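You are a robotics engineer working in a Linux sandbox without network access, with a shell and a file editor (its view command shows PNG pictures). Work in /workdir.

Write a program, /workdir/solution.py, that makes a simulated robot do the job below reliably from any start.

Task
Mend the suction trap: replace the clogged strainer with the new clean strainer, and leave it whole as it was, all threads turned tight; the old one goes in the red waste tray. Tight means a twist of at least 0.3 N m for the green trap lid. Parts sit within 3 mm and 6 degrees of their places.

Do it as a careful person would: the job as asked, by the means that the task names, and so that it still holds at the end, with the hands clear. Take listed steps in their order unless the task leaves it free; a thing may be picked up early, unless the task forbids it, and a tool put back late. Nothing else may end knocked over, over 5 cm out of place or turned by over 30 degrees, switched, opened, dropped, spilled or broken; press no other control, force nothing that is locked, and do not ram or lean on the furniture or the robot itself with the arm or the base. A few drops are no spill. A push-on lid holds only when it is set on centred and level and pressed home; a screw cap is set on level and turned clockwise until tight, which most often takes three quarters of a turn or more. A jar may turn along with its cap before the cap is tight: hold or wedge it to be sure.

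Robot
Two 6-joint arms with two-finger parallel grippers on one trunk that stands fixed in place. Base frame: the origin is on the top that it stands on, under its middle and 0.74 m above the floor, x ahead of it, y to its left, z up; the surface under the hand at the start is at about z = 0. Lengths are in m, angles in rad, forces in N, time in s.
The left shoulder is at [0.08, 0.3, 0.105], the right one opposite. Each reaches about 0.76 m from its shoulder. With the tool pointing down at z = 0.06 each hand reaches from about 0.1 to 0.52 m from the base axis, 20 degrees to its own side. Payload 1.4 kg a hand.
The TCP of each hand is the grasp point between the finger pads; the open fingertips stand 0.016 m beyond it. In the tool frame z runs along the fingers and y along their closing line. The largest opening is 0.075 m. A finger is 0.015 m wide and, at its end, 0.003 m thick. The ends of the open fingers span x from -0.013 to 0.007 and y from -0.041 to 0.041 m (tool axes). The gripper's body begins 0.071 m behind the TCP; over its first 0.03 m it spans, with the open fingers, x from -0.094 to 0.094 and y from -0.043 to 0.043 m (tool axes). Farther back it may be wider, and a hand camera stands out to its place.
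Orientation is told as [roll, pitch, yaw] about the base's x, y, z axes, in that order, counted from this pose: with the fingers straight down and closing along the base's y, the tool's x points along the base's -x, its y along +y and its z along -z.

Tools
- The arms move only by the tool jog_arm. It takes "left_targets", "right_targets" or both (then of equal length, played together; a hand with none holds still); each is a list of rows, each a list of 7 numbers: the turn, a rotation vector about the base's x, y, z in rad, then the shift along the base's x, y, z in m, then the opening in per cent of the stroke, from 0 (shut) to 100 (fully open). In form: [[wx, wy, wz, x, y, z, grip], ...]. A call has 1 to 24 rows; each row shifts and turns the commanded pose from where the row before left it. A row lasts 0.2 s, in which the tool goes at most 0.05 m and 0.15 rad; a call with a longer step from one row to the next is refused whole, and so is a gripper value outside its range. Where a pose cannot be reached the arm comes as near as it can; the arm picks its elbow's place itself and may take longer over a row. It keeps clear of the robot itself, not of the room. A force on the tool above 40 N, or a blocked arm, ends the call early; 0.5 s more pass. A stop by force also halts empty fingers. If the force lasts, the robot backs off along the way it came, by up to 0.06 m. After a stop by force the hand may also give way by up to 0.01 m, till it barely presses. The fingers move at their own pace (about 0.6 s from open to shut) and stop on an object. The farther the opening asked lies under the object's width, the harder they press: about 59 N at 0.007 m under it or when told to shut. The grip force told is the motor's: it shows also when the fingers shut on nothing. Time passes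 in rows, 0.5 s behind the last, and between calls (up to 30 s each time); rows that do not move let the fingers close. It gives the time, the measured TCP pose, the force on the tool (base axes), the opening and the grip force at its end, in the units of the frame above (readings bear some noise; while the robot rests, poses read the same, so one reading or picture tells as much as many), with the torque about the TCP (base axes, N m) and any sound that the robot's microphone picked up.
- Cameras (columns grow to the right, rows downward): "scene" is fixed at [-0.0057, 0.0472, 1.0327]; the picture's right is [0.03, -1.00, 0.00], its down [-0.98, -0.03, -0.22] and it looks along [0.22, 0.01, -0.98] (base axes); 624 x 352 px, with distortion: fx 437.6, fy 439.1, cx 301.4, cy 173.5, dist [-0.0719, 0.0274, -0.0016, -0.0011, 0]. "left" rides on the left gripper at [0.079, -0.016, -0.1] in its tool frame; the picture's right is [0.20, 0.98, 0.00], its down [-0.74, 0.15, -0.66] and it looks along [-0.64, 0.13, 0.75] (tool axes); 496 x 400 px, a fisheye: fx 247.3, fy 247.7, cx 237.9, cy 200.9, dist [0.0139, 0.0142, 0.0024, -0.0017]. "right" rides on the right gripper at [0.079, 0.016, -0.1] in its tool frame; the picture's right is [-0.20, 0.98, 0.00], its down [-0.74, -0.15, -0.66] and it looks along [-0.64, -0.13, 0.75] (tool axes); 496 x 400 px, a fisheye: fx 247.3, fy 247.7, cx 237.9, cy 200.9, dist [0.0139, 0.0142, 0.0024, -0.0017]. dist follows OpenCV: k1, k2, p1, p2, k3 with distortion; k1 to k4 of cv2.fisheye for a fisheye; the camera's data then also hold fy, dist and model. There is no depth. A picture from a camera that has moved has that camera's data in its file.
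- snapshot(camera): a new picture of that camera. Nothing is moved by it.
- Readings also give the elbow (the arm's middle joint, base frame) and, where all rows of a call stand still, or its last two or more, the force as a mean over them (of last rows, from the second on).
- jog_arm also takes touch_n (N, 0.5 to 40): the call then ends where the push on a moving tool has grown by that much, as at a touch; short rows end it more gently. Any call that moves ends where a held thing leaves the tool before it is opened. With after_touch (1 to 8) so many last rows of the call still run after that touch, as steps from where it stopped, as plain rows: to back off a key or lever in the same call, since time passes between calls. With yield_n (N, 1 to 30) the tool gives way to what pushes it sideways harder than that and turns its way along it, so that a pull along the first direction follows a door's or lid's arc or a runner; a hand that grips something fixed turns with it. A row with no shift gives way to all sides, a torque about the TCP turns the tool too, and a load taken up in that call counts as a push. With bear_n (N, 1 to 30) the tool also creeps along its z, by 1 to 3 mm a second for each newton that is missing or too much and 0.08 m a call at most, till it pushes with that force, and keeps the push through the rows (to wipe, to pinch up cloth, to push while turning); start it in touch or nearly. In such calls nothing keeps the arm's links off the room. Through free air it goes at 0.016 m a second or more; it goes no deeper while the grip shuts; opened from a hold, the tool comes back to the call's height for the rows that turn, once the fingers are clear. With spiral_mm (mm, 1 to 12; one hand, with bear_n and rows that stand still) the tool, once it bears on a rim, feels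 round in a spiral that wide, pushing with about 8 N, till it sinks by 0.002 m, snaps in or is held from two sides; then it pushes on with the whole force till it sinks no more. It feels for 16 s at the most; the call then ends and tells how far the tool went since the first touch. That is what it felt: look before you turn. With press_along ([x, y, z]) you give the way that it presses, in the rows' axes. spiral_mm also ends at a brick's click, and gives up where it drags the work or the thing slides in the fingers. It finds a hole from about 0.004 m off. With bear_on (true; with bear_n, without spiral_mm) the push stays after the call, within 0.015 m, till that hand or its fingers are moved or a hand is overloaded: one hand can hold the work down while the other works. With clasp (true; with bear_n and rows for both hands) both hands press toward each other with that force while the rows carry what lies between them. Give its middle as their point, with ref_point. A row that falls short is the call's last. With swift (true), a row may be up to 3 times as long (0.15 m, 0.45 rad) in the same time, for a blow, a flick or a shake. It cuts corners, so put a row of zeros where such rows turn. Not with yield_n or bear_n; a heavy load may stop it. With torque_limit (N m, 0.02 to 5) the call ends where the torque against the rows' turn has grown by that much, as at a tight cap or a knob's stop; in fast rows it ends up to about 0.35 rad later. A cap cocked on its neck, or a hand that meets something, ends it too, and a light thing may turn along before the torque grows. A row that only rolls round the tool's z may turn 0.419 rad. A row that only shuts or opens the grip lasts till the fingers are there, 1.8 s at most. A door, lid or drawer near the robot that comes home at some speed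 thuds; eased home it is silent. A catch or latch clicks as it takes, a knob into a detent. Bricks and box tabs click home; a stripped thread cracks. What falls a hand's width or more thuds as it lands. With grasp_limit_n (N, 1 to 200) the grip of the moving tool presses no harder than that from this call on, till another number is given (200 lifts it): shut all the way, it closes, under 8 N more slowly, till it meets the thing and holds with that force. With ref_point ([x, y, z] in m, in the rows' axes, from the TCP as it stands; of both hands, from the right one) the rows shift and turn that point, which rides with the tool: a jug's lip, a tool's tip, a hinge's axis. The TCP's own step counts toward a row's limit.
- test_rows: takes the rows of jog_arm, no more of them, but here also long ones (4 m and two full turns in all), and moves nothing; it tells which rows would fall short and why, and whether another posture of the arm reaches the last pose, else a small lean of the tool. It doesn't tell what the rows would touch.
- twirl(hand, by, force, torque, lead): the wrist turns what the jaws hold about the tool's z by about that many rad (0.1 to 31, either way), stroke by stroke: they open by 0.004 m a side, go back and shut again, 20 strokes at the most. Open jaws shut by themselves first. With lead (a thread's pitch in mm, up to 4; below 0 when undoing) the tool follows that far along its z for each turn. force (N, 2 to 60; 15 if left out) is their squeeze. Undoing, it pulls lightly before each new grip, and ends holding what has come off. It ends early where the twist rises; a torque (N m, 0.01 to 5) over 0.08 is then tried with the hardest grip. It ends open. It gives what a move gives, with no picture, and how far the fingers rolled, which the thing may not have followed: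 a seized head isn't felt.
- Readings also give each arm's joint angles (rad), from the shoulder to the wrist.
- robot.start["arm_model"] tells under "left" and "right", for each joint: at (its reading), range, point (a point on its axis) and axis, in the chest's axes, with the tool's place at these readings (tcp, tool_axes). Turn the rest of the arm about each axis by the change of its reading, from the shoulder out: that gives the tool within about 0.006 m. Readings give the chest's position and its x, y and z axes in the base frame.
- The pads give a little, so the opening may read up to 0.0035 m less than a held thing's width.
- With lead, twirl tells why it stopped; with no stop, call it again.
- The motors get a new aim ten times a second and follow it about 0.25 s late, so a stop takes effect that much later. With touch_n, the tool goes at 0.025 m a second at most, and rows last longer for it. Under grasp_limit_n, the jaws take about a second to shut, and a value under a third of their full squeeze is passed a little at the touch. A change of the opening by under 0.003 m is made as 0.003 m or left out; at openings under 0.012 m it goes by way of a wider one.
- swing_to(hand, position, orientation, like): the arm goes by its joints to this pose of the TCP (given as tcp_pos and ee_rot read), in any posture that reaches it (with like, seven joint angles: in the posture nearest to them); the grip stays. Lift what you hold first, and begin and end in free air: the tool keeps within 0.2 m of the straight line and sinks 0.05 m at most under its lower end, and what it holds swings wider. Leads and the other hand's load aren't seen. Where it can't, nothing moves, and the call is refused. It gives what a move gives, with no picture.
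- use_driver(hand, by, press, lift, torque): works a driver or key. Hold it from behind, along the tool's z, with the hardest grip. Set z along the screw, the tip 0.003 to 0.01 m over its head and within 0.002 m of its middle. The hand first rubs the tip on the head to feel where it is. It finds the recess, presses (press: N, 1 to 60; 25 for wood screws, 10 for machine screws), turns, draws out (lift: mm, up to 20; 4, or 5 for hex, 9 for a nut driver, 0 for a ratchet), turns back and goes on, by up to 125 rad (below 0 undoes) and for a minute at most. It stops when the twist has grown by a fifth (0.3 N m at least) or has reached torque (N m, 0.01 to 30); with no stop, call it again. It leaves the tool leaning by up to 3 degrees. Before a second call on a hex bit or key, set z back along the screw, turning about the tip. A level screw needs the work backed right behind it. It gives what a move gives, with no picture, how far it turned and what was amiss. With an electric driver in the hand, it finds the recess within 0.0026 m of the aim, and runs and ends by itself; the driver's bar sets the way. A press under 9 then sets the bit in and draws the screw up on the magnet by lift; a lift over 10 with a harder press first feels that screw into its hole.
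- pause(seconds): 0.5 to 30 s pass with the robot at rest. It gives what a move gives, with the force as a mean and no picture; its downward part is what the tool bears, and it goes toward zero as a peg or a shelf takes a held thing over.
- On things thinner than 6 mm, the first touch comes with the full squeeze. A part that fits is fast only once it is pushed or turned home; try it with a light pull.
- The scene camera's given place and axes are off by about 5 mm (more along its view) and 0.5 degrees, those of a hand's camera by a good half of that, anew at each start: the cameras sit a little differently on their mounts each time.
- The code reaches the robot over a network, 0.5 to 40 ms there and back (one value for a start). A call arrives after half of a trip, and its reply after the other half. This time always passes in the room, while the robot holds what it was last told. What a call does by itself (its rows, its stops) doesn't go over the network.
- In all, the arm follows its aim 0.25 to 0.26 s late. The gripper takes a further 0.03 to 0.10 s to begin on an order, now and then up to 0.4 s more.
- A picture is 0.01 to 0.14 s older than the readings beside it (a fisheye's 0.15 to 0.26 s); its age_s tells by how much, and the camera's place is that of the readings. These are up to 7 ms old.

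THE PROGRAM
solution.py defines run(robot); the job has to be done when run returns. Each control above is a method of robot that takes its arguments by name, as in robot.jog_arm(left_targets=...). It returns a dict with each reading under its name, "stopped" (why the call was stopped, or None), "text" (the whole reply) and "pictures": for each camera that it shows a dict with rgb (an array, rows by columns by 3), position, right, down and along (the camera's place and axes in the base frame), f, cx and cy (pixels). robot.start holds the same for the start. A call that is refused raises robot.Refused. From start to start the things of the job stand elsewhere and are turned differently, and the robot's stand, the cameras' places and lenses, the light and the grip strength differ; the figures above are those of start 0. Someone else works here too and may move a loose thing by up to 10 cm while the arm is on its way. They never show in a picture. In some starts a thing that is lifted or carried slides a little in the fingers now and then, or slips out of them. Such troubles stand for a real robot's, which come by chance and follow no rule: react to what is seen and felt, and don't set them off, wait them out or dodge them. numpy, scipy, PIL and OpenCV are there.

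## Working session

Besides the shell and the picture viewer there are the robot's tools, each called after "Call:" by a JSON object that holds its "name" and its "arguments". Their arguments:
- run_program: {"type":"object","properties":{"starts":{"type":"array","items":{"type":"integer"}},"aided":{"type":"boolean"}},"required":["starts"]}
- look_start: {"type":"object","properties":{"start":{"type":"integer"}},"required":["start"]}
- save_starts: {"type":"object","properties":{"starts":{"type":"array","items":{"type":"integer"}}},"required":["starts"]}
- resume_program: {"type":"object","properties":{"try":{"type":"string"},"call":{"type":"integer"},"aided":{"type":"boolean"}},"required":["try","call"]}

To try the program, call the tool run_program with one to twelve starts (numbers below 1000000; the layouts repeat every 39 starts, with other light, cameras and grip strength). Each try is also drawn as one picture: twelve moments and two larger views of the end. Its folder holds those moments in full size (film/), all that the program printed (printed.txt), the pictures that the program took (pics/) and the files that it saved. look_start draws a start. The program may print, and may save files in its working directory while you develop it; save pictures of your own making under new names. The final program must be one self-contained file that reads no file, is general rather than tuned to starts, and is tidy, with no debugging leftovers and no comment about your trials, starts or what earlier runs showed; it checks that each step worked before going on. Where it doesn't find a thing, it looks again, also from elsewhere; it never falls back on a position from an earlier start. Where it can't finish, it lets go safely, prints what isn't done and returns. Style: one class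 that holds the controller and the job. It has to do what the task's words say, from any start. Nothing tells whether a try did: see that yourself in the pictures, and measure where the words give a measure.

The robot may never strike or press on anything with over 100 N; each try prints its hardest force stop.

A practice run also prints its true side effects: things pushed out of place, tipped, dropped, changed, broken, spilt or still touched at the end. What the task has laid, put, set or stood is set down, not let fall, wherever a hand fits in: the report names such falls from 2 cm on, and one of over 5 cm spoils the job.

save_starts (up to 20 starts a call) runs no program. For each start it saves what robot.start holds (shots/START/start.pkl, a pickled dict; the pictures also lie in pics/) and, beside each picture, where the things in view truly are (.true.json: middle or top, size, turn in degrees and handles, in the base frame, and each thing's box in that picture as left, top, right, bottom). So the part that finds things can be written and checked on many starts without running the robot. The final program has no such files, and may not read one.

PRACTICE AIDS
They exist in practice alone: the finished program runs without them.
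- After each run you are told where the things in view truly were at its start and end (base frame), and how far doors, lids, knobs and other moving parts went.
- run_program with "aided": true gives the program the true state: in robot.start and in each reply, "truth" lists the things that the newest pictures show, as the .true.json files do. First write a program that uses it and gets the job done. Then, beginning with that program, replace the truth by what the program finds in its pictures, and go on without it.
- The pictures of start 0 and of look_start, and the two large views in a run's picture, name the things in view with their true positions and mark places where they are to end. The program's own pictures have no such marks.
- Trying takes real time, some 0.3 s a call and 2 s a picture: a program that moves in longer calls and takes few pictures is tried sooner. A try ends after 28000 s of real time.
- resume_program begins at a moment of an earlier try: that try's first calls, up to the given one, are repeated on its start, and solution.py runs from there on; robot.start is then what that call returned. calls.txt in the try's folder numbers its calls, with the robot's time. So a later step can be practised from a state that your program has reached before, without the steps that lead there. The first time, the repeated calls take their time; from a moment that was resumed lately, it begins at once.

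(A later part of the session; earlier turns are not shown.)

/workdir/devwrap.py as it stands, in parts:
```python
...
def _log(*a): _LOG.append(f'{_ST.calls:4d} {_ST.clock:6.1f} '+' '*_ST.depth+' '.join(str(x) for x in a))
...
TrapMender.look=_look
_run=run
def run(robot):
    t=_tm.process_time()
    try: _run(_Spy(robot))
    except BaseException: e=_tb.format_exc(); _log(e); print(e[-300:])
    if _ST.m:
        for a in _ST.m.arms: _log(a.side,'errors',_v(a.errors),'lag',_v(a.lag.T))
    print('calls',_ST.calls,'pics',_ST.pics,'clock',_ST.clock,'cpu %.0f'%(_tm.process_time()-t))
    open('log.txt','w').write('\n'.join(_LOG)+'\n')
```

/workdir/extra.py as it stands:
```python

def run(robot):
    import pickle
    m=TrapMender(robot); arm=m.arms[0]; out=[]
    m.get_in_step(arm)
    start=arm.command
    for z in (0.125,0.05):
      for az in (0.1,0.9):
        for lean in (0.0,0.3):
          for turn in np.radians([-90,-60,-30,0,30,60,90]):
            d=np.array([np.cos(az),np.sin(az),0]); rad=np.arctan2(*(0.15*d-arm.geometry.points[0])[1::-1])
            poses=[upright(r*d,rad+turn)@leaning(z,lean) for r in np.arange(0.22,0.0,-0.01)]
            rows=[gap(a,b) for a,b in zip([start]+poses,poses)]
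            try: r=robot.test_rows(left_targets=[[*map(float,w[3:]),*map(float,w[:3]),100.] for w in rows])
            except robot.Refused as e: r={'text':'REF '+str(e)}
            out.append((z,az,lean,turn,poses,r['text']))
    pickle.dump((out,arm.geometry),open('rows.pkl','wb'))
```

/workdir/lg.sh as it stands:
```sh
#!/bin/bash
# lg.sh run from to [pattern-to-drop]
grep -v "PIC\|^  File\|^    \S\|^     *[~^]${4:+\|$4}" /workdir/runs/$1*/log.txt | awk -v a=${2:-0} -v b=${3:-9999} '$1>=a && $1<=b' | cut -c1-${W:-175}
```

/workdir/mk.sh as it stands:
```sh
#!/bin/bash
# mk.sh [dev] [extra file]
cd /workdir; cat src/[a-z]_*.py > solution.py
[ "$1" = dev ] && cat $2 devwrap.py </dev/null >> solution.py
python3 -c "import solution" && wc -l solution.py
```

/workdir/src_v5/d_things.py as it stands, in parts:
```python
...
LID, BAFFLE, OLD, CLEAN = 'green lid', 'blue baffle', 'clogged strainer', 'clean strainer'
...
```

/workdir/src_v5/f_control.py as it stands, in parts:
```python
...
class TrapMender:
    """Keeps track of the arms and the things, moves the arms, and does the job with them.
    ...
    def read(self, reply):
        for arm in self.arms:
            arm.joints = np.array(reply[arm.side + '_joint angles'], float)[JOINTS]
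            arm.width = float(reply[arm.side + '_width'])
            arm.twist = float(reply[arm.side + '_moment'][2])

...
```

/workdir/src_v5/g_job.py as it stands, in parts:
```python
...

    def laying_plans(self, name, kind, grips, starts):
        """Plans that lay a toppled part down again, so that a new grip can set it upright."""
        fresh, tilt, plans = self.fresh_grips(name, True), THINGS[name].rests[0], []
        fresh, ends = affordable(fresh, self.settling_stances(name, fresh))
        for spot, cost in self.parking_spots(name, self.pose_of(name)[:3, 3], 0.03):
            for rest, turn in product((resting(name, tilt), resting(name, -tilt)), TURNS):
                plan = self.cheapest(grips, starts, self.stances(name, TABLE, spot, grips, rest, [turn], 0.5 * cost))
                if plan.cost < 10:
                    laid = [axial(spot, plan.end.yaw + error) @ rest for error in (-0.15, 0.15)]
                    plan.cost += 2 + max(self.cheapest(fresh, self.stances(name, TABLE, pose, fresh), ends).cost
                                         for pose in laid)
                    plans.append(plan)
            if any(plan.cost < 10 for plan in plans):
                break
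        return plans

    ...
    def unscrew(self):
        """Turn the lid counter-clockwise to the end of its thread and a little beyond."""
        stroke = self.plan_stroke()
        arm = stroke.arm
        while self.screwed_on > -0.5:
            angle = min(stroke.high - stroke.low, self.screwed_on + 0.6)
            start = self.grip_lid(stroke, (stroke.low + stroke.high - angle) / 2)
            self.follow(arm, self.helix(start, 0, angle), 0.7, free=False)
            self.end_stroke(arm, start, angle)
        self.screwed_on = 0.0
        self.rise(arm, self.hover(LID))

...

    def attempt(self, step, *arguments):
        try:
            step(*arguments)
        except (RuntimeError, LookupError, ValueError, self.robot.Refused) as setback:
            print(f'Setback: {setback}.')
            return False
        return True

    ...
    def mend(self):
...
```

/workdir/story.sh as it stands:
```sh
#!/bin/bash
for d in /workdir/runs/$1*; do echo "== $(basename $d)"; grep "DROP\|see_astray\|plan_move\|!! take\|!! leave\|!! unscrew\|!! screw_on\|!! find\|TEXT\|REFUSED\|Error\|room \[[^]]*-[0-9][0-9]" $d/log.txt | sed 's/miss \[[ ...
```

View /workdir/chk3914.png

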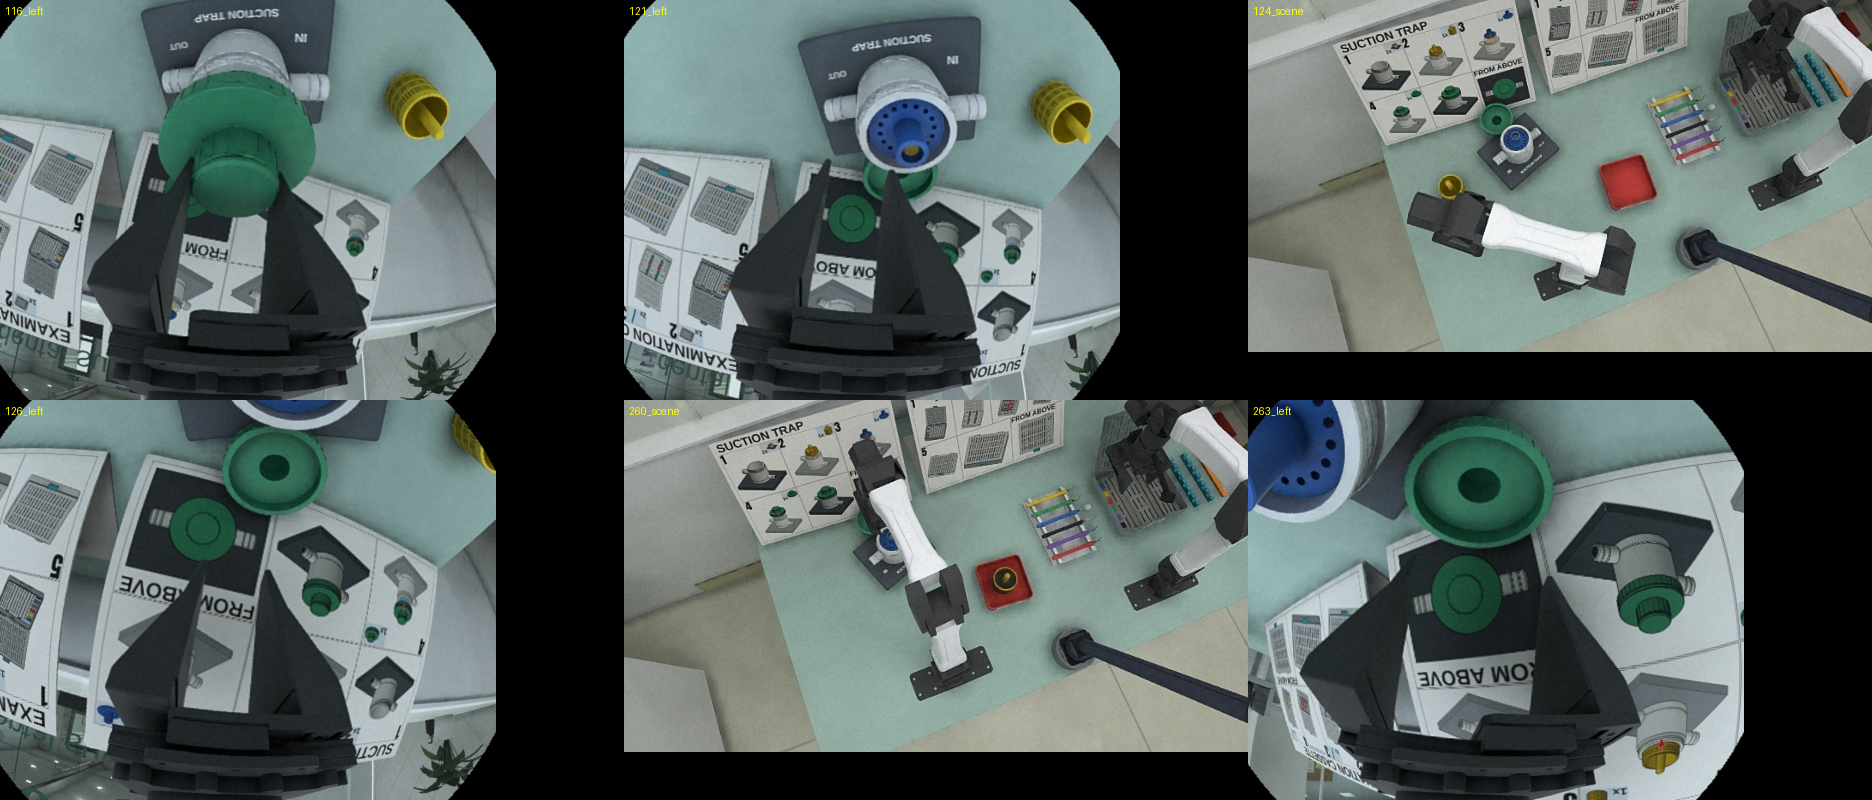

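```bash
cd /workdir && wc -l src/*; sed -n 1,400p src/f_control.py
```

```text
   59 src/a_head.py
   90 src/b_shapes.py
  175 src/c_pictures.py
  307 src/d_things.py
  700 src/f_control.py
  504 src/g_job.py
 1835 total


# ---------------------------------------------------------------- the controller and the job

CELL = 0.005
CELLS = np.stack(np.meshgrid(np.arange(-0.2, 0.8, CELL), np.arange(-0.9, 0.9, CELL), indexing='ij'), -1)
FRICTION = np.array([0.007, 0.018, 0.018, 0.013, 0.012, 0.010])
BACKLASH = np.array([0.0025, 0.0015, 0.0008, 0.0003, 0.002, 0.0005])
LEANS = np.radians([0, 6, 12, 18, 24, 30, 36])
TURNS = sorted(np.radians(np.arange(-180, 180, 15)), key=abs)
TOPPLED = 0.5
STROKE = 0.075
SPARE = 0.026
TIGHT = 0.58


def cost_of(choice):
    return choice.cost


def affordable(grips, stances):
    """Those grips, and their stances, that can be done at all."""
    keep = [k for k, stance in enumerate(stances) if stance.cost < 20]
    return [grips[k] for k in keep], [stances[k] for k in keep]


class TrapMender:
    """Keeps track of the arms and the things, moves the arms, and does the job with them.

    A step that has not worked raises RuntimeError; the step above it looks again and tries anew."""

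    def __init__(self, robot):
        self.robot = robot
        self.arms = [self.new_arm(side) for side in ('left', 'right')]
        self.read(robot.start)
        self.standing = {}
        self.fitted = {name: frame((0, 0, THINGS[name].seat)) for name in (OLD, BAFFLE, LID)}
        self.screwed_on, self.tight = THREAD_ANGLE, False
        self.astray, self.given_up = {}, None
        self.setbacks, self.chance = 0, np.random.default_rng(0)
        self.seen_bare = np.zeros(CELLS.shape[:2], bool)
        self.table_colours, self.scene_shift = {}, np.zeros(3)

    # ------------------------------------------------------------ the arms' state

    def new_arm(self, side):
        """What is known of an arm. Its 'errors' are 6 joint offsets, 6 of the camera's mount, and the trap's place."""
        start = self.robot.start
        read = frame(start[side + '_tcp_pos'],
                     Rotation.from_euler('xyz', start[side + '_ee_rot']).as_matrix() @ TOOL_DOWN)
        nominal = arm_geometry(start['arm_model'][side], np.array(start['chest position']))
        deviations = [0.015, 0.012, 0.015, 0.05, 0.03, 0.04] + [0.003] * 3 + [0.004] * 3 + [0.1, 0.1, 1]
        return Record(side=side, nominal=nominal, geometry=nominal,
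                      home=np.array(start[side + '_joint angles'])[JOINTS],
                      mount=inverse(read) @ camera_pose(start['pictures'][side]),
                      errors=np.zeros(15), doubt=np.diag(deviations) ** 2, calibrated=False, mounted=0,
                      command=read, in_step=False, heading=np.zeros(6),
                      lag=np.c_[np.zeros(6), FRICTION], lag_doubt=np.tile(np.diag([0.008, 0.004]) ** 2, (6, 1, 1)),
                      opening=100.0, load=None, hold=None, grasp=0.0, used=False)

    def read(self, reply):
        for arm in self.arms:
            arm.joints = np.array(reply[arm.side + '_joint angles'], float)[JOINTS]
            arm.width = float(reply[arm.side + '_width'])
            arm.twist = float(reply[arm.side + '_moment'][2])

    @staticmethod
    def base_shift(arm, errors):
        """The shift of the whole arm that keeps the fingertips, for all its errors, where they were first read."""
        return gap(forward(arm.nominal, arm.home + errors[:6])[0], forward(arm.nominal, arm.home)[0])[:3] * [1, 1, 0]

    def tool(self, arm, errors=None):
        """Where the tool truly is."""
        errors = arm.errors if errors is None else errors
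        pose = forward(arm.nominal, arm.joints + errors[:6] - BACKLASH * arm.heading)[0]
        return frame(self.base_shift(arm, errors)) @ pose

    def holder(self, name):
        return next((arm for arm in self.arms if arm.load == name), None)

    def camera(self, arm, errors=None):
        errors = arm.errors if errors is None else errors
        return self.tool(arm, errors) @ stepped(arm.mount, errors[6:12])

    def solve(self, arm, pose, margin=0.04):
        """The true joint angles for a tool pose, or None if it is out of reach."""
        joints = backward(arm.geometry, pose)
        return joints if joints is not None and self.joint_margin(arm, joints) > margin else None

    @staticmethod
    def joint_margin(arm, joints):
        low, high = arm.geometry.limits.T + arm.errors[:6]
        return min(np.min(joints - low), np.min(high - joints))

    def calibrate(self, arm, predict, seen, doubt):
        """Kalman update of the arm's errors from a pose that its camera has measured."""
        errors = arm.errors
        for _ in range(2):
            expected = predict(errors)
            rates = np.array([gap(expected, predict(errors + step)) for step in 1e-5 * np.eye(15)]).T / 1e-5
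            gain = arm.doubt @ rates.T @ np.linalg.inv(rates @ arm.doubt @ rates.T + doubt)
            errors = arm.errors + gain @ (gap(expected, seen) + rates @ (errors - arm.errors))
        arm.errors, arm.doubt = errors, arm.doubt - gain @ rates @ arm.doubt
        arm.geometry = shifted(arm.nominal, self.base_shift(arm, errors))

    # ------------------------------------------------------------ moving

    def send(self, arm, rows, **options):
        """Play rows of (shift, turn), and tell whether they ran to their end."""
        for first in range(0, len(rows), 24):
            targets = [[*map(float, row[3:]), *map(float, row[:3]), arm.opening] for row in rows[first:first + 24]]
            reply = self.robot.jog_arm(**{arm.side + '_targets': targets}, **options)
            self.read(reply)
            if reply['stopped'] or 'out of reach' in reply['text']:
                arm.in_step, arm.command = False, forward(arm.nominal, arm.joints)[0]
                return False
            for row in rows[first:first + 24]:
                arm.command = stepped(arm.command, row)
        return True

    def get_in_step(self, arm):
        """Make the commanded pose known again, which it isn't at first and after a stop."""
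        pose = forward(arm.nominal, np.clip(arm.joints + arm.lag[:, 0], *(arm.nominal.limits + [0.01, -0.01]).T))[0]
        angles = Rotation.from_matrix(pose[:3, :3] @ TOOL_DOWN).as_euler('xyz')
        try:
            self.read(self.robot.swing_to(hand=arm.side, position=pose[:3, 3].tolist(), orientation=angles.tolist()))
        except self.robot.Refused:
            return
        arm.command, arm.in_step, arm.used = pose, True, True

    def play(self, arm, path, pace=1.0, free=True):
        """Follow true joint angles, leading each joint by as much as its friction makes it lag."""
        path = np.array([arm.joints + arm.errors[:6] - BACKLASH * arm.heading, *path])
        poses = [forward(arm.geometry, joints)[0] for joints in path]
        effort = np.cumsum([0, *(1e-6 + self.row_share(gap(a, b)) for a, b in zip(poses, poses[1:]))])
        count = int(effort[-1] * 2.0 / pace) + 1
        marks = effort[-1] * np.sin(np.linspace(0, np.pi / 2, count + 1)[1:])
        command, rows, anchor, push = arm.command, [], path[0].copy(), np.zeros(6)
        for joints in np.array([np.interp(marks, effort, angles) for angles in path.T]).T:
            going = np.abs(joints - anchor) > 0.0015
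            push[going], anchor[going] = np.sign(joints - anchor)[going], joints[going]
            arm.heading = np.where(push, push, arm.heading)
            aim = joints - arm.errors[:6] + BACKLASH * arm.heading + arm.lag[:, 0] + push * arm.lag[:, 1]
            aim = np.clip(aim, *(arm.nominal.limits + [0.003, -0.003]).T)
            target = forward(arm.nominal, aim)[0]
            step = gap(command, target)
            pieces = int(self.row_share(step)) + 1
            rows += [step / pieces] * pieces
            command = target
        if not self.send(arm, rows + [np.zeros(6)] * 2):
            raise RuntimeError(f'the {arm.side} arm was stopped')
        if free:
            self.learn_lag(arm, aim - arm.joints, push, np.abs(path - path[0]).max())

    @staticmethod
    def row_share(step):
        return max(np.linalg.norm(step[:3]) / 0.048, np.linalg.norm(step[3:]) / 0.145)

    @staticmethod
    def learn_lag(arm, lag, push, travel):
        """Kalman update of each moved joint's sag and friction."""
        arm.lag_doubt += np.diag([0.0012 + 0.004 * min(travel, 1), 0.001]) ** 2
        for k in np.flatnonzero(push):
            rates = np.array([1, push[k]])
            gain = arm.lag_doubt[k] @ rates / (rates @ arm.lag_doubt[k] @ rates + 0.0015 ** 2)
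            arm.lag[k] += gain * np.clip(lag[k] - rates @ arm.lag[k], -0.02, 0.02)
            arm.lag_doubt[k] -= np.outer(gain, rates @ arm.lag_doubt[k])
        arm.lag = np.c_[np.clip(arm.lag[:, 0], -0.025, 0.025), np.clip(arm.lag[:, 1], 0.3 * FRICTION, 2 * FRICTION)]

    def follow(self, arm, poses, pace=0.5, free=True):
        path = [self.solve(arm, pose, 0.0) for pose in poses]
        if any(joints is None for joints in path):
            raise RuntimeError(f'the {arm.side} arm does not reach')
        self.play(arm, path, pace, free)

    def straight(self, arm, goal, pace=0.3, free=True):
        start = self.tool(arm)
        step = gap(start, goal)
        count = int(5 * self.row_share(step)) + 1
        self.follow(arm, [stepped(start, step * k / count) for k in range(1, count + 1)], pace, free)

    def settle(self, arm, goal, within=0.0008):
        """Go to a near pose in free air, and correct until the tool, or the foot of its load, is there."""
        point = arm.hold[:3, 3] if arm.load else np.zeros(3)
        for _ in range(5):
            pose = self.tool(arm)
            miss = carry(goal, point) - carry(pose, point)
            if np.linalg.norm(miss * [1, 1, 0.6]) < within and np.linalg.norm(gap(pose, goal)[3:]) < 12 * within:
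                return
            self.straight(arm, goal)

    def relax(self, arm):
        """Stop pressing on whatever the tool touches."""
        self.play(arm, [arm.joints + arm.errors[:6] - BACKLASH * arm.heading], free=False)

    def set_opening(self, arm, width, **options):
        arm.opening = float(np.clip(100 * width / STROKE, 0, 100))
        for _ in range(3):
            before = arm.width
            self.send(arm, [np.zeros(6)] * 2, **options)
            if abs(arm.width - width) < 0.003 or abs(arm.width - before) < 0.001:
                break

    # ------------------------------------------------------------ finding a way

    def chart(self, without=None, mover=None):
        """Heights over the table. What was never seen bare counts as a steep heap, the mover's partner as a wall."""
        heights, explained = np.zeros(CELLS.shape[:2], np.float32), self.seen_bare.copy()
        for name in THINGS:
            pose = self.pose_of(name)
            if pose is None or self.holder(name):
                continue
            local = np.abs((CELLS - pose[:2, 3]) @ upright((0, 0, 0), yaw_of(pose))[:2, :2])
            distance, thing = np.linalg.norm(local, axis=2), THINGS[name]
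            if name == TRAP:
                parts = [(np.all(local < [0.085, 0.07], 2), 0.018), (np.all(local < [0.071, 0.012], 2), 0.074),
                         (distance < thing.radius, thing.height)]
            elif name == TRAY:
                parts = [(np.all(local < 0.06, 2), thing.height)]
            else:
                points = carry(pose, part_points(name))
                hull = cv2.convexHull(np.round((points[:, :2] - CELLS[0, 0]) / CELL).astype(np.int32)[:, ::-1].copy())
                parts = [(cv2.fillConvexPoly(np.zeros(heights.shape, np.uint8), hull, 1) > 0, points[:, 2].max())]
            for area, height in parts:
                explained |= cv2.dilate(area.astype(np.uint8), np.ones((9, 9))) > 0
                if name != without:
                    heights[area] = np.maximum(heights[area], height)
        for other in self.arms:
            from_base = np.linalg.norm(CELLS - other.geometry.points[0, :2], axis=2)
            heights[from_base < 0.05] = 0.13
            explained |= from_base < 0.11
            if mover and other is not mover:
                pose, places = forward(other.geometry, other.joints + other.errors[:6])
                links = [*places, carry(pose, (-0.05, 0, -0.08)), carry(pose, (0.07, 0, -0.1))]
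                for start, end in zip(links, links[1:]):
                    heights[distance_to_segment(CELLS, start[:2], end[:2]) < 0.06] = 1
        unknown = CELL * cv2.distanceTransform((~explained).astype(np.uint8), cv2.DIST_L2, 3)
        heights = cv2.dilate(heights, cv2.getStructuringElement(cv2.MORPH_ELLIPSE, (7, 7)))
        return np.maximum(heights, np.minimum(2.7 * unknown, 0.27))

    @staticmethod
    def clearance(arm, joints, heights, points):
        """How far points on the tool, and the forearm, stay off the things, the arm itself and the robot's post."""
        pose, places = forward(arm.geometry, joints)
        points = carry(pose, points)
        own = distance_to_segment(points, places[1], places[2]).min() - 0.04
        around = np.array([(0.042, 0, -0.03), (-0.042, 0, -0.03), (0, 0.042, -0.03), (0, -0.042, -0.03)])
        links = np.vstack([np.linspace(places[2], places[3], 5), places[4:]])
        points = np.vstack([points, (links[:, None] + around).reshape(-1, 3)])
        cells = np.clip(np.round((points[:, :2] - CELLS[0, 0]) / CELL).astype(int), 0, np.array(heights.shape) - 1)
        post = np.min(np.hypot(*points[:, :2].T) - np.where(points[:, 2] < 0.14, 0.05, 0.03))
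        return min(own, post, np.min(points[:, 2] - heights[tuple(cells.T)]))

    def lifted(self, arm, pose, height, pull, margin=0.04):
        """Joint angles with the tool raised to a height and drawn in, leaning outward as far as that needs."""
        outward = unit((pose[:3, 3] - arm.geometry.points[0]) * [1, 1, 0])
        for lean in np.arange(0, 0.6, 0.04):
            step = np.r_[max(height - pose[2, 3], 0) * UP - pull * outward, lean * np.cross(outward, UP)]
            joints = self.solve(arm, stepped(pose, step), margin)
            if joints is not None:
                return joints
        return None

    def rise(self, arm, height):
        """Go straight up, leaning outward only where the wrist needs it."""
        pose = self.tool(arm)
        path = [self.lifted(arm, pose, pose[2, 3] + step, 0, 0.005) for step in np.linspace(0, height, 8)[1:]]
        self.play(arm, [joints for joints in path if joints is not None], 0.4, free=False)

    def travel(self, arm, goal):
        """Go through free air to a pose, by the shortest of some ways that clears everything."""
        if not arm.used:
            self.get_in_step(arm)
            self.rise(arm, 0.045)
        if not arm.in_step:
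            self.get_in_step(arm)
        start, heights = self.tool(arm), self.chart(mover=arm)
        points = hand_points(arm.width)
        if arm.load:
            points = np.vstack([points, carry(arm.hold, part_points(arm.load))])
        first, last = arm.joints + arm.errors[:6], self.solve(arm, goal, 0.01)
        if last is None:
            raise RuntimeError(f'the {arm.side} arm does not reach')
        ways = [[]]
        for height in (0.09, 0.13, 0.16, 0.18, 0.2, 0.225, 0.25):
            up, down = (self.lifted(arm, pose, height, 0) for pose in (start, goal))
            ways += [[up], [down], [up, down]]
            if up is not None and down is not None:
                ways += [[up, np.r_[one[0], other[1:]], down] for one, other in ((up, down), (down, up))]
            for pull in (0.06, 0.13):
                inner = [self.lifted(arm, pose, height, pull) for pose in (start, goal)]
                ways += [[up, *inner, down], [inner[0]], [inner[1]]]
        ways = [np.array([first, *way, last]) for way in ways if all(joints is not None for joints in way)]
        best = Record(cost=np.inf)
        for length, k in sorted((np.abs(np.diff(way, axis=0)).max(1).sum(), k) for k, way in enumerate(ways)):
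            if length > best.cost:
                break
            path = np.vstack([np.linspace(a, b, int(np.abs(b - a).max() / 0.04) + 2)[1:]
                              for a, b in zip(ways[k], ways[k][1:])])
            room = np.maximum([self.clearance(arm, joints, heights, points) for joints in path], -0.06)
            cost = length + np.sum(np.maximum(0.022 - room, 0) * 15 + np.maximum(0.006 - room, 0) * 200)
            if cost < best.cost:
                best = Record(cost=cost, path=path)
        self.play(arm, best.path)

    def stance(self, grip, site, turns):
        """The site with the best yaw about the part's own axis for a grip, and the cost of going down onto it."""
        arm, hold = grip.arm, grip.hold @ inverse(site.rest)
        radial = np.arctan2(*(site.goal[:3, 3] - arm.geometry.points[0])[1::-1])
        points, best = hand_points(grip.width + SPARE), Record(cost=np.inf, yaw=radial)
        tips, body = points[points[:, 2] > -0.02], points[points[:, 2] < -0.02]
        for turn in turns:
            low = axial(site.goal, radial + turn) @ inverse(hold)
            cost = 6 * abs(low[2, 1]) * np.sin(tilt_of(site.goal)) + 500 * max(0.002 - carry(low, tips)[:, 2].min(), 0)
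            for pose in (backed(low, site.rise, tilt_of(site.goal) > TOPPLED), low):
                joints = self.solve(arm, pose, 0.05) if cost < best.cost else None
                if joints is None:
                    break
                room = self.clearance(arm, joints, site.heights, body)
                cost += 0.08 * joints[5] ** 2 + 8 * max(0.12 - self.joint_margin(arm, joints), 0)
                cost += 100 * max(0.03 - stretch(forward(arm.geometry, joints)[1]), 0)
                cost += 20 * max(0.025 - room, 0) + 200 * max(0.005 - room, 0)
            else:
                if cost < best.cost:
                    best = Record(cost=cost, yaw=radial + turn, pose=low)
        return Record(**vars(site), **vars(best))

    def visit(self, arm, poses):
        """Take the hand to the first of some poses that has room for it, and tell whether there is one."""
        heights = self.chart(mover=arm)
        for pose in poses:
            joints = self.lifted(arm, pose, 0, 0)
            if joints is not None and self.clearance(arm, joints, heights, hand_points(STROKE)) > 0.015:
                self.travel(arm, forward(arm.geometry, joints)[0])
                return True
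        return False

    def withdraw(self, arm, headings=(0.5, 0.9, 0.1, 1.3)):
        """Draw an arm in and up, in a direction that counts outward from straight ahead."""
        base = arm.geometry.points[0]
        return self.visit(arm, [upright(base * [1, 1, 0], heading * np.sign(base[1])) @ frame((reach, 0, 0))
                                @ leaning(0.19, 0.22) for reach in (0.22, 0.17) for heading in headings])

    def hover_near(self, arm, point, height, turns=(0, -0.6, 0.6)):
        """Bring the hand to where its camera has a good view of a point."""
        yaw = np.arctan2(*(point - arm.geometry.points[0])[1::-1])
        return self.visit(arm, [upright(point * [1, 1, 0], yaw + turn) @ frame((-back, 0, 0)) @ leaning(height, lean)
                                for back, lean in ((0.03, 0.1), (0.06, 0.3), (0.12, 0.45)) for turn in turns])

    def make_way(self, arm, point):
        """Take the other arm away if it stands toward the middle or near a point that this one goes to."""
        for other in self.arms:
            base, hand = other.geometry.points[0, :2], self.tool(other)[:2, 3]
            inward = (base[1] - hand[1]) * np.sign(base[1])
            if other is not arm and (inward > 0.04 or distance_to_segment(point[:2], base, hand) < 0.17):
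                self.withdraw(other)

    # ------------------------------------------------------------ seeing

    def pose_of(self, name):
        if self.holder(name):
            return self.tool(self.holder(name)) @ self.holder(name).hold
        if name in self.fitted:
            return self.standing[TRAP] @ self.fitted[name] if TRAP in self.standing else None
        return self.standing.get(name)

    def forget(self, name):
        self.fitted.pop(name, None)
        self.standing.pop(name, None)

    def note(self, name, pose):
        """Record where a part is: in the trap, where it has little play, or by itself."""
        self.forget(name)
        inside = inverse(self.standing[TRAP]) @ pose if TRAP in self.standing else np.eye(4)
        off_centre = np.hypot(*inside[:2, 3])
        if off_centre < 0.035 and lowest(name, inside) > 0.028:
            if tilt_of(inside) < 0.12 and inside[2, 3] < THINGS[name].mouths[-1] - 0.004:
                inside[:2, 3] *= min(1, 0.0018 / (off_centre + 1e-9))
            self.fitted[name] = inside
        else:
            self.standing[name] = pose

    def surroundings(self, view, without=()):
        """All that may hide a thing in a picture, as shapes with their poses in the camera."""
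        back, scene = inverse(view.pose), []
        for arm in [view.arm] if view.arm else self.arms:
            scene.append((gripper_shape(arm.width), back @ self.tool(arm)))
            if not view.arm:
                places = forward(arm.geometry, arm.joints + arm.errors[:6])[1]
                links = [*places[:4], carry(self.tool(arm), (-0.04, 0, -0.1)), self.camera(arm)[:3, 3]]
                scene.append(([rod(start, end, 0.035) for start, end in zip(links, links[1:])], back))
        for name in THINGS:
            pose = self.pose_of(name)
            if pose is not None and name not in without:
                scene.append((THINGS[name].shape, back @ pose))
        return scene

    def look(self, arm=None):
        """A new picture from an arm's camera or, without an arm, from the scene camera."""
        camera = arm.side if arm else 'scene'
```

```bash
cd /workdir && python3 - <<'E'
p='src/g_job.py'; s=open(p).read()
s=s.replace("def laying_plans(self, name, kind, grips, starts):","def laying_plans(self, name, grips, starts):")
s=s.replace("""    def attempt(self, step, *arguments):
        try:
            step(*arguments)
        except (RuntimeError, LookupError, ValueError, self.robot.Refused) as setback:""","""    def attempt(self, step, *arguments):
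        \"\"\"Do a step and tell whether it worked. No failure may keep the robot from letting go safely.\"\"\"
        try:
            step(*arguments)
        except Exception as setback:""")
s=s.replace("    def attempt(self, step, *arguments):","    @staticmethod\n    def attempt(step, *arguments):")
open(p,'w').write(s)
p='devwrap.py'; s=open(p).read()
s=s.replace("_run=run\n","""def _attempt(step,*a):
    try: step(*a)
    except Exception as e:
        print(f'Setback: {e}.')
        if not isinstance(e,RuntimeError): t=_tb.format_exc(); _log(t); print('UNEXPECTED',t[-400:])
        return False
    return True
TrapMender.attempt=staticmethod(_attempt)
_HIT=set()
def _cover():
    import sys; M=sys.monitoring; me=_cover.__code__.co_filename
    M.use_tool_id(1,'cov')
    def line(code,n):
        if code.co_filename==me: _HIT.add((code.co_qualname,n))
        return M.DISABLE
    M.register_callback(1,M.events.LINE,line); M.set_events(1,M.events.LINE)
_run=run
""").replace("    t=_tm.process_time()\n","    t=_tm.process_time(); _cover()\n").replace("    open('log.txt','w')","    _pk.dump(_HIT,open('hit.pkl','wb'))\n    open('log.txt','w')")
open(p,'w').write(s)
E
./mk.sh && python3 arity.py solution.py | grep -v ^star; ./mk.sh dev && sed -i -e 's/while self.screwed_on > -0.5:/while self.screwed_on > -1.3:/' -e 's/self.screwed_on + 0.6)/self.screwed_on + 1.4)/' solution.py; sed -n 400,700p src/f_control.py
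```

```text
1837 solution.py
UNDEF top k
unused def run
unused def __init__
checked 689 bad 0 other attrs ['Refused', 'as_euler', 'as_matrix', 'as_rotvec', 'from_euler', 'from_matrix', 'jog_arm', 'mend', 'snapshot', 'swing_to', 'uniform']
1955 solution.py
        camera = arm.side if arm else 'scene'
        picture = self.robot.snapshot(camera=camera)['pictures'][camera]
        pose = self.camera(arm) if arm else frame(self.scene_shift) @ camera_pose(picture)
        view = make_view(picture, pose, self.table_colours.get(camera))
        view.arm = arm
        self.table_colours.setdefault(camera, view.table)
        if arm and arm.mounted < 4 and not arm.load and arm.opening:
            self.check_mount(view)
        spots = np.dstack([CELLS, np.zeros(CELLS.shape[:2])])
        pixels = project(view, carry(inverse(view.pose), spots))
        surely_bare = cv2.erode(cv2.blur(view.bare, (5, 5)), np.ones((3, 3)))
        bare = in_picture(view, pixels) & (sample(surely_bare, pixels) > 0.7)
        if arm:
            bare &= np.linalg.norm(spots - view.pose[:3, 3], axis=2) < (0.45 if arm.calibrated else 0.25)
        self.seen_bare |= bare
        return view

    def check_mount(self, view):
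        """Learn from the fingers in the picture how the camera sits on the hand."""
        arm = view.arm

        def predict(errors):
            return inverse(stepped(arm.mount, errors[6:12]))

        result = fit(view, gripper_shape(arm.width), predict(arm.errors), uncertainty(0.003, 0.005), (), (16, 10, 6, 5))
        if result.share > 0.7:
            self.calibrate(arm, predict, result.pose, result.doubt + uncertainty(0.0004, 0.002))
            arm.mounted += 1
            view.pose = self.camera(arm)

    @staticmethod
    def blur_of(view):
        """How far a camera may be from where it is thought to be: a shift and a turn."""
        if not view.arm:
            return 0.008, 0.012
        return (0.0025, 0.012) if view.arm.calibrated else (0.008, 0.05)

    def measure(self, view, name, pose, shift, turn, reaches=(14, 8, 4, 3), shape=None, without=()):
        """Fit a thing near a pose in the base frame that is known to within a shift and a turn."""
        back = inverse(view.pose)
        result = examine(view, shape or THINGS[name].shape, back @ pose, uncertainty(shift, turn, back[:3, :3]),
                         self.surroundings(view, (name, *without)), reaches)
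        if result:
            result.place = view.pose @ result.pose
        return result

    def see_trap(self, view):
        """Measure the trap, wherever in the picture it stands, and calibrate the arm on it."""
        shift, turn = self.blur_of(view)
        shape, result = THINGS[TRAP].shape, None
        lid = self.screwed_on > 1
        if lid:
            shape = shape + moved(THINGS[LID].shape, self.fitted[LID])
        doubt = (0.008, 0.008, 2 * shift), (2 * turn, 2 * turn, 0.08)
        if TRAP in self.standing:
            without = tuple(self.fitted) if lid else ()
            for half in (0,) if view.arm and view.arm.calibrated else (0, np.pi):
                guess = self.standing[TRAP] @ frame(turn=(0, 0, half))
                other = self.measure(view, TRAP, guess, *doubt, (24, 14, 8, 4, 3), shape, without)
                if other and (not result or other.share > result.share):
                    result = other
        if not result or result.share < 0.65:
            if not lid:
                shape = sum((moved(THINGS[name].shape, pose) for name, pose in self.fitted.items()), shape)
            hidden = covered(view, self.surroundings(view, (TRAP, *self.fitted)))
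            for guess in trap_guesses(view, hidden):
                other = self.measure(view, TRAP, guess, *doubt, (20, 12, 6, 4, 3), shape, tuple(self.fitted))
                if other and other.region.bare > 0.35 and other.share > (result.share + 0.02 if result else 0.5):
                    result = other
        if not result or result.region.sight < (0.15 if view.arm and view.arm.calibrated else 0.45):
            return False
        known = self.standing.get(TRAP)
        seen = upright(result.place[:3, 3] * [1, 1, 0], yaw_of(result.place))
        if view.arm:
            self.calibrate_on_trap(view, result, seen, known)
        elif known is None or self.differs(known, seen, 0.02, 0.15):
            self.standing[TRAP] = seen
        return True

    @staticmethod
    def differs(pose, other, shift, turn=np.inf):
        step = gap(pose, other)
        return np.linalg.norm(step[:3]) > shift or np.linalg.norm(step[3:]) > turn

    def calibrate_on_trap(self, view, result, seen, known):
        """Learn the arm's errors and the trap's place together."""
        arm = view.arm

        def trap(errors):
            return upright((*errors[12:14], 0), errors[14])

        shift, turn = self.blur_of(view)
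        if known is None or self.differs(known, seen, 2 * shift + 0.04 * (not arm.calibrated), 3 * turn):
            self.forget_trap(arm, seen, 0.05, 0.3)
        elif self.differs(known, trap(arm.errors), 1e-6, 1e-6):
            self.forget_trap(arm, known, 0.012, 0.04)
        arm.doubt += np.diag([0.0007] * 6 + [0] * 6 + [0.0003, 0.0003, 0.002]) ** 2
        self.calibrate(arm, lambda errors: inverse(self.camera(arm, errors)) @ trap(errors), result.pose,
                       result.doubt + uncertainty(0.0004, 0.002))
        if known is not None and not any(other.calibrated for other in self.arms):
            self.align_scene(gap(known, trap(arm.errors))[:3])
        arm.calibrated = True
        self.standing[TRAP], view.pose = trap(arm.errors), self.camera(arm)

    def align_scene(self, shift):
        """Shift the scene camera, and what it has shown, into agreement with the arm."""
        if np.linalg.norm(shift) < 0.045:
            self.scene_shift = shift
            self.seen_bare = np.roll(self.seen_bare, np.round(shift[:2] / CELL).astype(int), (0, 1))
            self.standing = {name: frame(shift) @ pose for name, pose in self.standing.items()}

    @staticmethod
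    def forget_trap(arm, pose, shift, turn):
        arm.errors[12:] = *pose[:2, 3], yaw_of(pose)
        arm.doubt[12:], arm.doubt[:, 12:] = 0, 0
        arm.doubt[12:, 12:] = np.diag([shift, shift, turn]) ** 2

    def see(self, view, name):
        """Measure a thing where it should be, else wherever it is in the picture."""
        if name == TRAP:
            return self.see_trap(view)
        known = self.standing.get(name)
        results = [] if known is None else [self.see_near(view, name, known)]
        if not any(result and result.share > 0.7 for result in results):
            results += [self.see_near(view, name, pose) for pose in self.guesses(view, name)
                        if known is None or not self.differs(known, pose, 0.15)]
        best = max(filter(None, results), key=lambda result: result.score, default=None)
        if not best:
            return False
        rest = self.rest_near(name, best.place)
        if rest is None:
            self.note(name, best.place)
        elif view.arm:
            self.calibrate_on_table(view, best, rest)
            self.standing[name] = frame((view.pose @ best.pose)[:3, 3], rest[:3, :3])
        elif known is None or self.differs(known, rest, 0.028):
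            self.standing[name] = rest
        return True

    def rest_near(self, name, pose):
        """The nearest pose in which a thing rests on the table or in the tray; None where it is propped up."""
        floor = TRAY_FLOOR * (name != TRAY and self.in_tray(name, pose))
        if name not in self.astray:
            return upright((*pose[:2, 3], floor), yaw_of(pose))
        tilt = min((0, *THINGS[name].rests), key=lambda rest: abs(rest - tilt_of(pose)))
        axis = np.r_[np.sin(tilt) * unit(pose[:2, 2]), np.cos(tilt)]
        rest = stepped(pose, np.r_[0, 0, 0, arc(pose[:3, 2], axis)])
        rest = raised(rest, floor - (lowest(name, rest) if tilt else rest[2, 3]))
        return None if self.differs(pose, rest, 0.011, 0.1) else rest

    def patches_of(self, view, name):
        """The patches of a thing's colour that no arm or other part accounts for."""
        return patches(view, name, covered(view, self.surroundings(view, (name, TRAP, TRAY))))

    def guesses(self, view, name):
        """Poses that a thing may have, by the patches of its colour. A part gone astray may lie any way."""
        poses, rests = [], [(0, yaw) for yaw in ((0, 0.52, 1.05) if name == TRAY else (0,))]
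        if name in self.astray:
            rests += [(tilt, yaw) for tilt in (0.45, *THINGS[name].rests)
                      for yaw in np.arange(8 if tilt < 3 else 1) * np.pi / 4]
        for pixel in self.patches_of(view, name):
            for floor in self.floors(view, name, pixel):
                for pose in (raised(resting(name, *rest), floor) for rest in rests):
                    poses.append(frame(on_level(view, pixel, middle_of(name, pose)[2]) * [1, 1, 0]) @ pose)
        return poses

    def floors(self, view, name, pixel):
        """The heights of what a thing that shows at a pixel may rest on."""
        heights = [0.0]
        if name in self.astray and TRAP in self.standing:
            for height, radius in ((0.018, 0.09), (THINGS[TRAP].height, 0.05)):
                spot = on_level(view, pixel, height + THINGS[name].middle)
                if np.hypot(*(spot - self.standing[TRAP][:3, 3])[:2]) < radius:
                    heights.append(height)
        return heights

    def see_near(self, view, name, pose):
        """Fit a thing near a pose, with some table around it, but not where its twin is known to be."""
        shift, turn = self.blur_of(view)
        astray = name in self.astray
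        turns = (0.15, 0.15, 0.3) if astray else (turn, turn, 0.3 if name == TRAY else 0.001)
        result = self.measure(view, name, pose, (0.012, 0.012, shift + 0.005 * astray), turns, (20, 12, 6, 4, 3))
        if not result or result.region.sight < 0.25 or result.region.bare < 0.2 or (astray and result.share < 0.58):
            return None
        twin = {OLD: CLEAN, CLEAN: OLD}.get(name)
        if twin and self.pose_of(twin) is not None:
            if np.hypot(*(middle_of(twin, self.pose_of(twin)) - middle_of(name, result.place))[:2]) < 0.045:
                return None
        return result

    def in_tray(self, name, pose):
        if TRAY not in self.standing or lowest(name, pose) > 0.015:
            return False
        return np.abs(carry(inverse(self.standing[TRAY]), middle_of(name, pose))[:2]).max() < 0.03

    def calibrate_on_table(self, view, result, rest):
        """Learn the arm's errors from the height and tilt at which a thing that rests on the table is seen."""
        arm = view.arm
        tilt = 0.01 if tilt_of(rest) < 0.1 else 0.04
        arm.doubt += np.diag([0.0007] * 6 + [0] * 9) ** 2
        self.calibrate(arm, lambda errors: inverse(self.camera(arm, errors)) @ rest, result.pose,
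                       result.doubt + uncertainty((1, 1, 0.001), (tilt, tilt, 1), view.pose[:3, :3].T))
        view.pose = self.camera(arm)

    def see_fitted(self, view, name):
        """Measure how a part sits in the trap. A lid that is screwed on cannot be off centre."""
        play = 0.0003 if name == LID and self.screwed_on > 1 else 0.003
        result = self.measure(view, name, self.pose_of(name), (play, play, 0.004), (0.04, 0.04, 0.001), (10, 6, 4, 3))
        if result:
            self.note(name, result.place)
        return bool(result)

    def see_astray(self, view, name):
        """Look for a lost part: in the trap, where it may have fallen back, and around it."""
        if TRAP in self.standing and self.see_trap(view):
            part = THINGS[name]
            results = [self.measure(view, name, raised(self.standing[TRAP], height), (0.002, 0.002, 0.003),
                                    (0.04, 0.04, 0.001), (10, 6, 4, 3))
                       for height in np.arange(part.seat + 0.001, part.mouths[0] + 0.005, 0.007)]
            best = max(filter(None, results), key=lambda result: result.score, default=None)
            if best and best.share > 0.7 and best.region.sight > 0.15:
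                self.note(name, best.place)
                return True
        return self.see(view, name)

    def check(self, view, name):
        """Measure a thing that has to be in the picture; if it isn't, its place counts as unknown."""
        if name in self.fitted:
            self.check(view, TRAP)
        if not (self.see_fitted(view, name) if name in self.fitted else self.see(view, name)):
            self.lose(name)
            raise RuntimeError(f'the {name} is not where it should be')

    def lose(self, name):
        if name in PARTS:
            self.astray[name] = middle_of(name, self.pose_of(name)) * [1, 1, 0]
        self.forget(name)

    def see_load(self, view):
        """Measure how the held part sits in the fingers."""
        arm = view.arm
        tool = inverse(view.pose) @ self.tool(arm)
        shape = moved(THINGS[arm.load].shape, arm.hold)
        doubt = uncertainty((0.004, 0.0007, 0.004), (0.015, 0.12, 0.015), tool[:3, :3])
        others, best = self.surroundings(view, (arm.load,)), None
        for swing, slide in product((0, 0.25, -0.25, 0.5, -0.5), (0, 0.008)):
            result = examine(view, shape, tool @ frame((0, 0, slide), (0, swing, 0)), doubt, others, (16, 10, 6, 4, 3))
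            if result and (not best or result.share > best.share + 0.03):
                best = result
            if best and best.share > 0.75:
                break
        if best:
            arm.hold = inverse(tool) @ best.pose @ arm.hold
        return bool(best)

    def check_spot(self, view, spot, radius):
        """Make sure that a spot of table is still bare."""
        near = np.linalg.norm(CELLS - spot[:2], axis=2) < radius
        pixels = project(view, carry(inverse(view.pose), np.c_[CELLS[near], np.zeros(near.sum())]))
        hidden = covered(view, self.surroundings(view)).astype(np.float32)
        shown = in_picture(view, pixels) & (sample(hidden, pixels) < 0.1)
        if np.sum(shown & (sample(view.bare, pixels) < 0.2)) > 0.2 * near.sum():
            self.seen_bare[near] = False
            raise RuntimeError('something lies on the chosen spot')

    def find(self, name):
        """Look for a thing from above, and then with either hand from all around."""
        if self.see(self.look(), name):
            return
        for arm in self.arms:
            for heading in (-0.5, 0.2, 0.9, 1.5, -0.9, 0.5):
                if self.withdraw(arm, (heading,)) and (self.see(self.look(arm), name) or self.see(self.look(), name)):
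                    return
            self.withdraw(arm)
        raise RuntimeError(f'the {name} is not to be seen')

    def find_astray(self, name):
        """Look for a lost part from near by: where it was lost, where its colour shows, and in widening rings."""
        lost = self.astray[name]

        def inspect(point):
            distance = {arm.side: np.linalg.norm(point - arm.geometry.points[0]) for arm in self.arms}
            for arm in sorted(self.arms, key=lambda arm: distance[arm.side] - 0.3 * arm.used):
                if distance[arm.side] < 0.7:
                    self.make_way(arm, point)
                    if self.hover_near(arm, point, 0.17):
                        return self.see_astray(self.look(arm), name)
            return False

        if inspect(lost):
            return
        for arm in self.arms:
            if arm.used:
                self.withdraw(arm, (-0.7, -0.3) if abs(lost[1]) > 0.35 else (0.9, 0.5))
        view = self.look()
        points = [on_level(view, pixel, THINGS[name].middle) for pixel in self.patches_of(view, name)]
        points.sort(key=lambda point: np.linalg.norm(point - lost))
        points += [lost + upright((0, 0, 0), angle)[:3, 0] * radius
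                   for radius in (0.14, 0.3) for angle in np.arange(0, 6.2, 0.17 / radius)]
        if not any(inspect(point) for point in points):
            raise RuntimeError(f'the {name} is not to be seen')
```

Call:
{"name": "run_program", "arguments": {"starts": [3914], "aided": true}}

```text
start 3914: the program ran to its end; ended at 600 s after 371 calls; force stops 0; side effects: none; picture: runs/037_start3914/film.png
truly, at the start (base frame, m): suction trap middle [0.404, 0.321, 0.049], turned -70.0 degrees; clean strainer middle [0.366, 0.512, 0.04], turned 120.0 degrees; green trap lid middle [0.404, 0.321, 0.107], turned -70.0 degrees; red waste tray top [0.22, 0.09, 0.004], turned -95.0 degrees; large steel cassette middle [0.31, -0.36, 0.018], turned -90.0 degrees; large cassette lid middle [0.437, -0.36, 0.125], turned to 112.0 degrees (shut 0.0, open 112.0); blue mirror middle [0.327, -0.137, 0.019], turned -90.0 degrees; black spatula middle [0.295, -0.136, 0.019], turned -90.0 degrees; purple burnisher middle [0.263, -0.132, 0.019], turned -90.0 degrees; green plugger middle [0.359, -0.132, 0.019], turned -90.0 degrees; instrument rest middle [0.31, -0.118, 0.01], turned -90.0 degrees; red scaler middle [0.231, -0.132, 0.019], turned -90.0 degrees; yellow probe middle [0.391, -0.132, 0.019], turned -90.0 degrees; red waste tray middle [0.22, 0.09, 0.014], turned -95.0 degrees; leaflet middle [0.63, 0.428, 0.133], turned -94.0 degrees; leaflet middle [0.624, -0.03, 0.133], turned -90.0 degrees
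truly, at the end (base frame, m): suction trap middle [0.404, 0.321, 0.049], turned -70.0 degrees; green trap lid middle [0.404, 0.321, 0.107], turned 10.0 degrees; clogged strainer middle [0.22, 0.092, 0.044], turned -126.0 degrees; red waste tray top [0.22, 0.09, 0.004], turned -95.0 degrees; large steel cassette middle [0.31, -0.36, 0.018], turned -90.0 degrees; large cassette lid middle [0.437, -0.36, 0.125], turned to 112.0 degrees (shut 0.0, open 112.0); blue mirror middle [0.327, -0.137, 0.019], turned -90.0 degrees; black spatula middle [0.295, -0.136, 0.019], turned -90.0 degrees; purple burnisher middle [0.263, -0.132, 0.019], turned -90.0 degrees; green plugger middle [0.359, -0.132, 0.019], turned -90.0 degrees; instrument rest middle [0.31, -0.118, 0.01], turned -90.0 degrees; red scaler middle [0.231, -0.132, 0.019], turned -90.0 degrees; yellow probe middle [0.391, -0.132, 0.019], turned -90.0 degrees; red waste tray middle [0.22, 0.09, 0.014], turned -95.0 degrees; leaflet middle [0.63, 0.428, 0.133], turned -94.0 degrees; leaflet middle [0.624, -0.03, 0.133], turned -90.0 degrees
truly, parts that move: large cassette lid turns from 0 (shut) to 112 (open) degrees: 112 at the start, 112 to 112 on the way, 112 at the end
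Setback: the left arm was stopped.
The trap is closed and its lid is tight.
calls 371 pics 61 clock 600.0 cpu 24
```

```bash
cd /workdir && cat res.py; sed -n 84,104p runs/036_start3914/calls.txt | tr '\n' ';'; echo; ./story.sh 037 80 130; ./lg.sh 037 88 104
```

```text
# res.py RUN PICCALL 'code using m'  -> dev solution that resumes at call PICCALL-1
import sys,glob,base64,subprocess,textwrap
d=glob.glob(f'/workdir/runs/{sys.argv[1]}*')[0]; b=base64.b64encode(open(f'{d}/st/{sys.argv[2]}.pkl','rb').read()).decode()
open('/workdir/extra.py','w').write(f'''
def run(robot):
    import pickle,base64
    m=TrapMender.__new__(TrapMender); m.__dict__.update(pickle.loads(base64.b64decode("{b}"))); m.robot=robot; m.__dict__.setdefault("given_up",None)
    m.seen_bare=np.unpackbits(m.seen_bare)[:CELLS[...,0].size].reshape(CELLS.shape[:2]).astype(bool)
    _ST.calls={int(sys.argv[2])-1}; _ST.m=m
'''+textwrap.indent(sys.argv[3],'    ')+'\n')
subprocess.run(['/workdir/mk.sh','dev','extra.py']); print('resume',d.split('/')[-1],int(sys.argv[2])-1)
84 167.4 s jog_arm;85 168.5 s jog_arm;86 169.6 s jog_arm;87 170.8 s jog_arm;88 172.5 s jog_arm;89 173.4 s jog_arm;90 174.8 s jog_arm;91 176.5 s jog_arm;92 176.5 s snapshot;93 178.9 s jog_arm;94 180.0 s jog_arm;95 180.8 s swing_to;96 182.6 s jog_arm;97 182.6 s snapshot;98 188.1 s jog_arm;99 188.1 s snapshot;100 192.6 s jog_arm;101 192.7 s snapshot;102 198.6 s jog_arm;103 200.7 s jog_arm;104 200.7 s snapshot;
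== 037_start3914
81  P w 0.044 lean 12 rest 0 cost 1.01 table [445 140 0]
105  P w 0.022 lean 12 rest 0 cost 0.86 table [275 225 0]
125  P w 0.014 lean 18 rest 0 cost 0.31 waste tray [226 86 4]
  91  174.8   settle [-0.7 0.3 -0.2 -2.7 1.1 1.7]
  93  177.5   squeeze 0.0432 F[-2 -1 1] M[-0.01 0.01 -0.03] 35.2
  96  180.8   see_load True 0.86/0.98/0.95 at [405 320 129] tilt 0.3 err [0.2 -0.4 0.9] ttilt 0 rel [-1.3 -1.6 0.9] grip [0.4 0.0 -0.7] axis [-11.7 0.3]
  96  180.8  plan_move left w 0.044 lean 12 rest 0 cost 0.74 table [445 140 0]
  96  180.8  leave green lid 
  97  185.1   travel left to [446 140 89] miss [0.1 0.9 0.4 2.7 1.9 -3.2] room [23.6 23.6 50.0]
  98  185.1   see_load True 0.95/0.98/0.95 at [445 139 49] tilt 0.5 err [2.0 2.2 2.0] ttilt 1 rel [0.5 1.0 2.0] grip [0.2 0.2 -0.5] axis [-12.3 0.4]
  99  187.6   sink 6 above 0.7 xy [-0.7 -0.5] F[0 -1 2] M[0.00 0.06 0.05]
 100  189.0   sink -4 above 5.7 xy [-1.5 -0.5] F[2 -2 7] M[-0.22 0.13 0.01]
 104  193.2   see green lid True 0.97/0.97/1.00 at [443 138 1] tilt 0.0 err [0.7 0.4 0.6] ttilt 0 rel [-0.9 -0.8 0.6]
```

```bash
cd /workdir && ./story.sh 037 130 400 | head -20; cat > extra.py <<'E'

def run(robot):
    m=TrapMender(robot); m.fitted.pop(LID); m.screwed_on=0.0; m.astray[LID]=np.array([0.41,0.31,0]); m.arms[0].opening=60.0
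    m.mend()
E
./mk.sh dev extra.py
```

```text
== 037_start3914
135  TEXT stopped in row 8 (hand): the held thing left the tool; the commanded pose is now the measured one []
135  !! take the arm was stopped
139  see_astray clogged strainer True (10) at [406 323 36] tilt 0.1 tt 0
139  P w 0.014 lean 18 rest 0 cost 0.40 waste tray [226 86 4]
160  P w 0.014 lean 18 rest 0 cost 0.31 suction trap [407 323 35]
188  P w 0.022 lean 12 rest 0 cost 0.25 suction trap [406 323 85]
217  P w 0.044 lean 18 rest 0 cost 0.31 suction trap [406 322 91]
1959 solution.py
```

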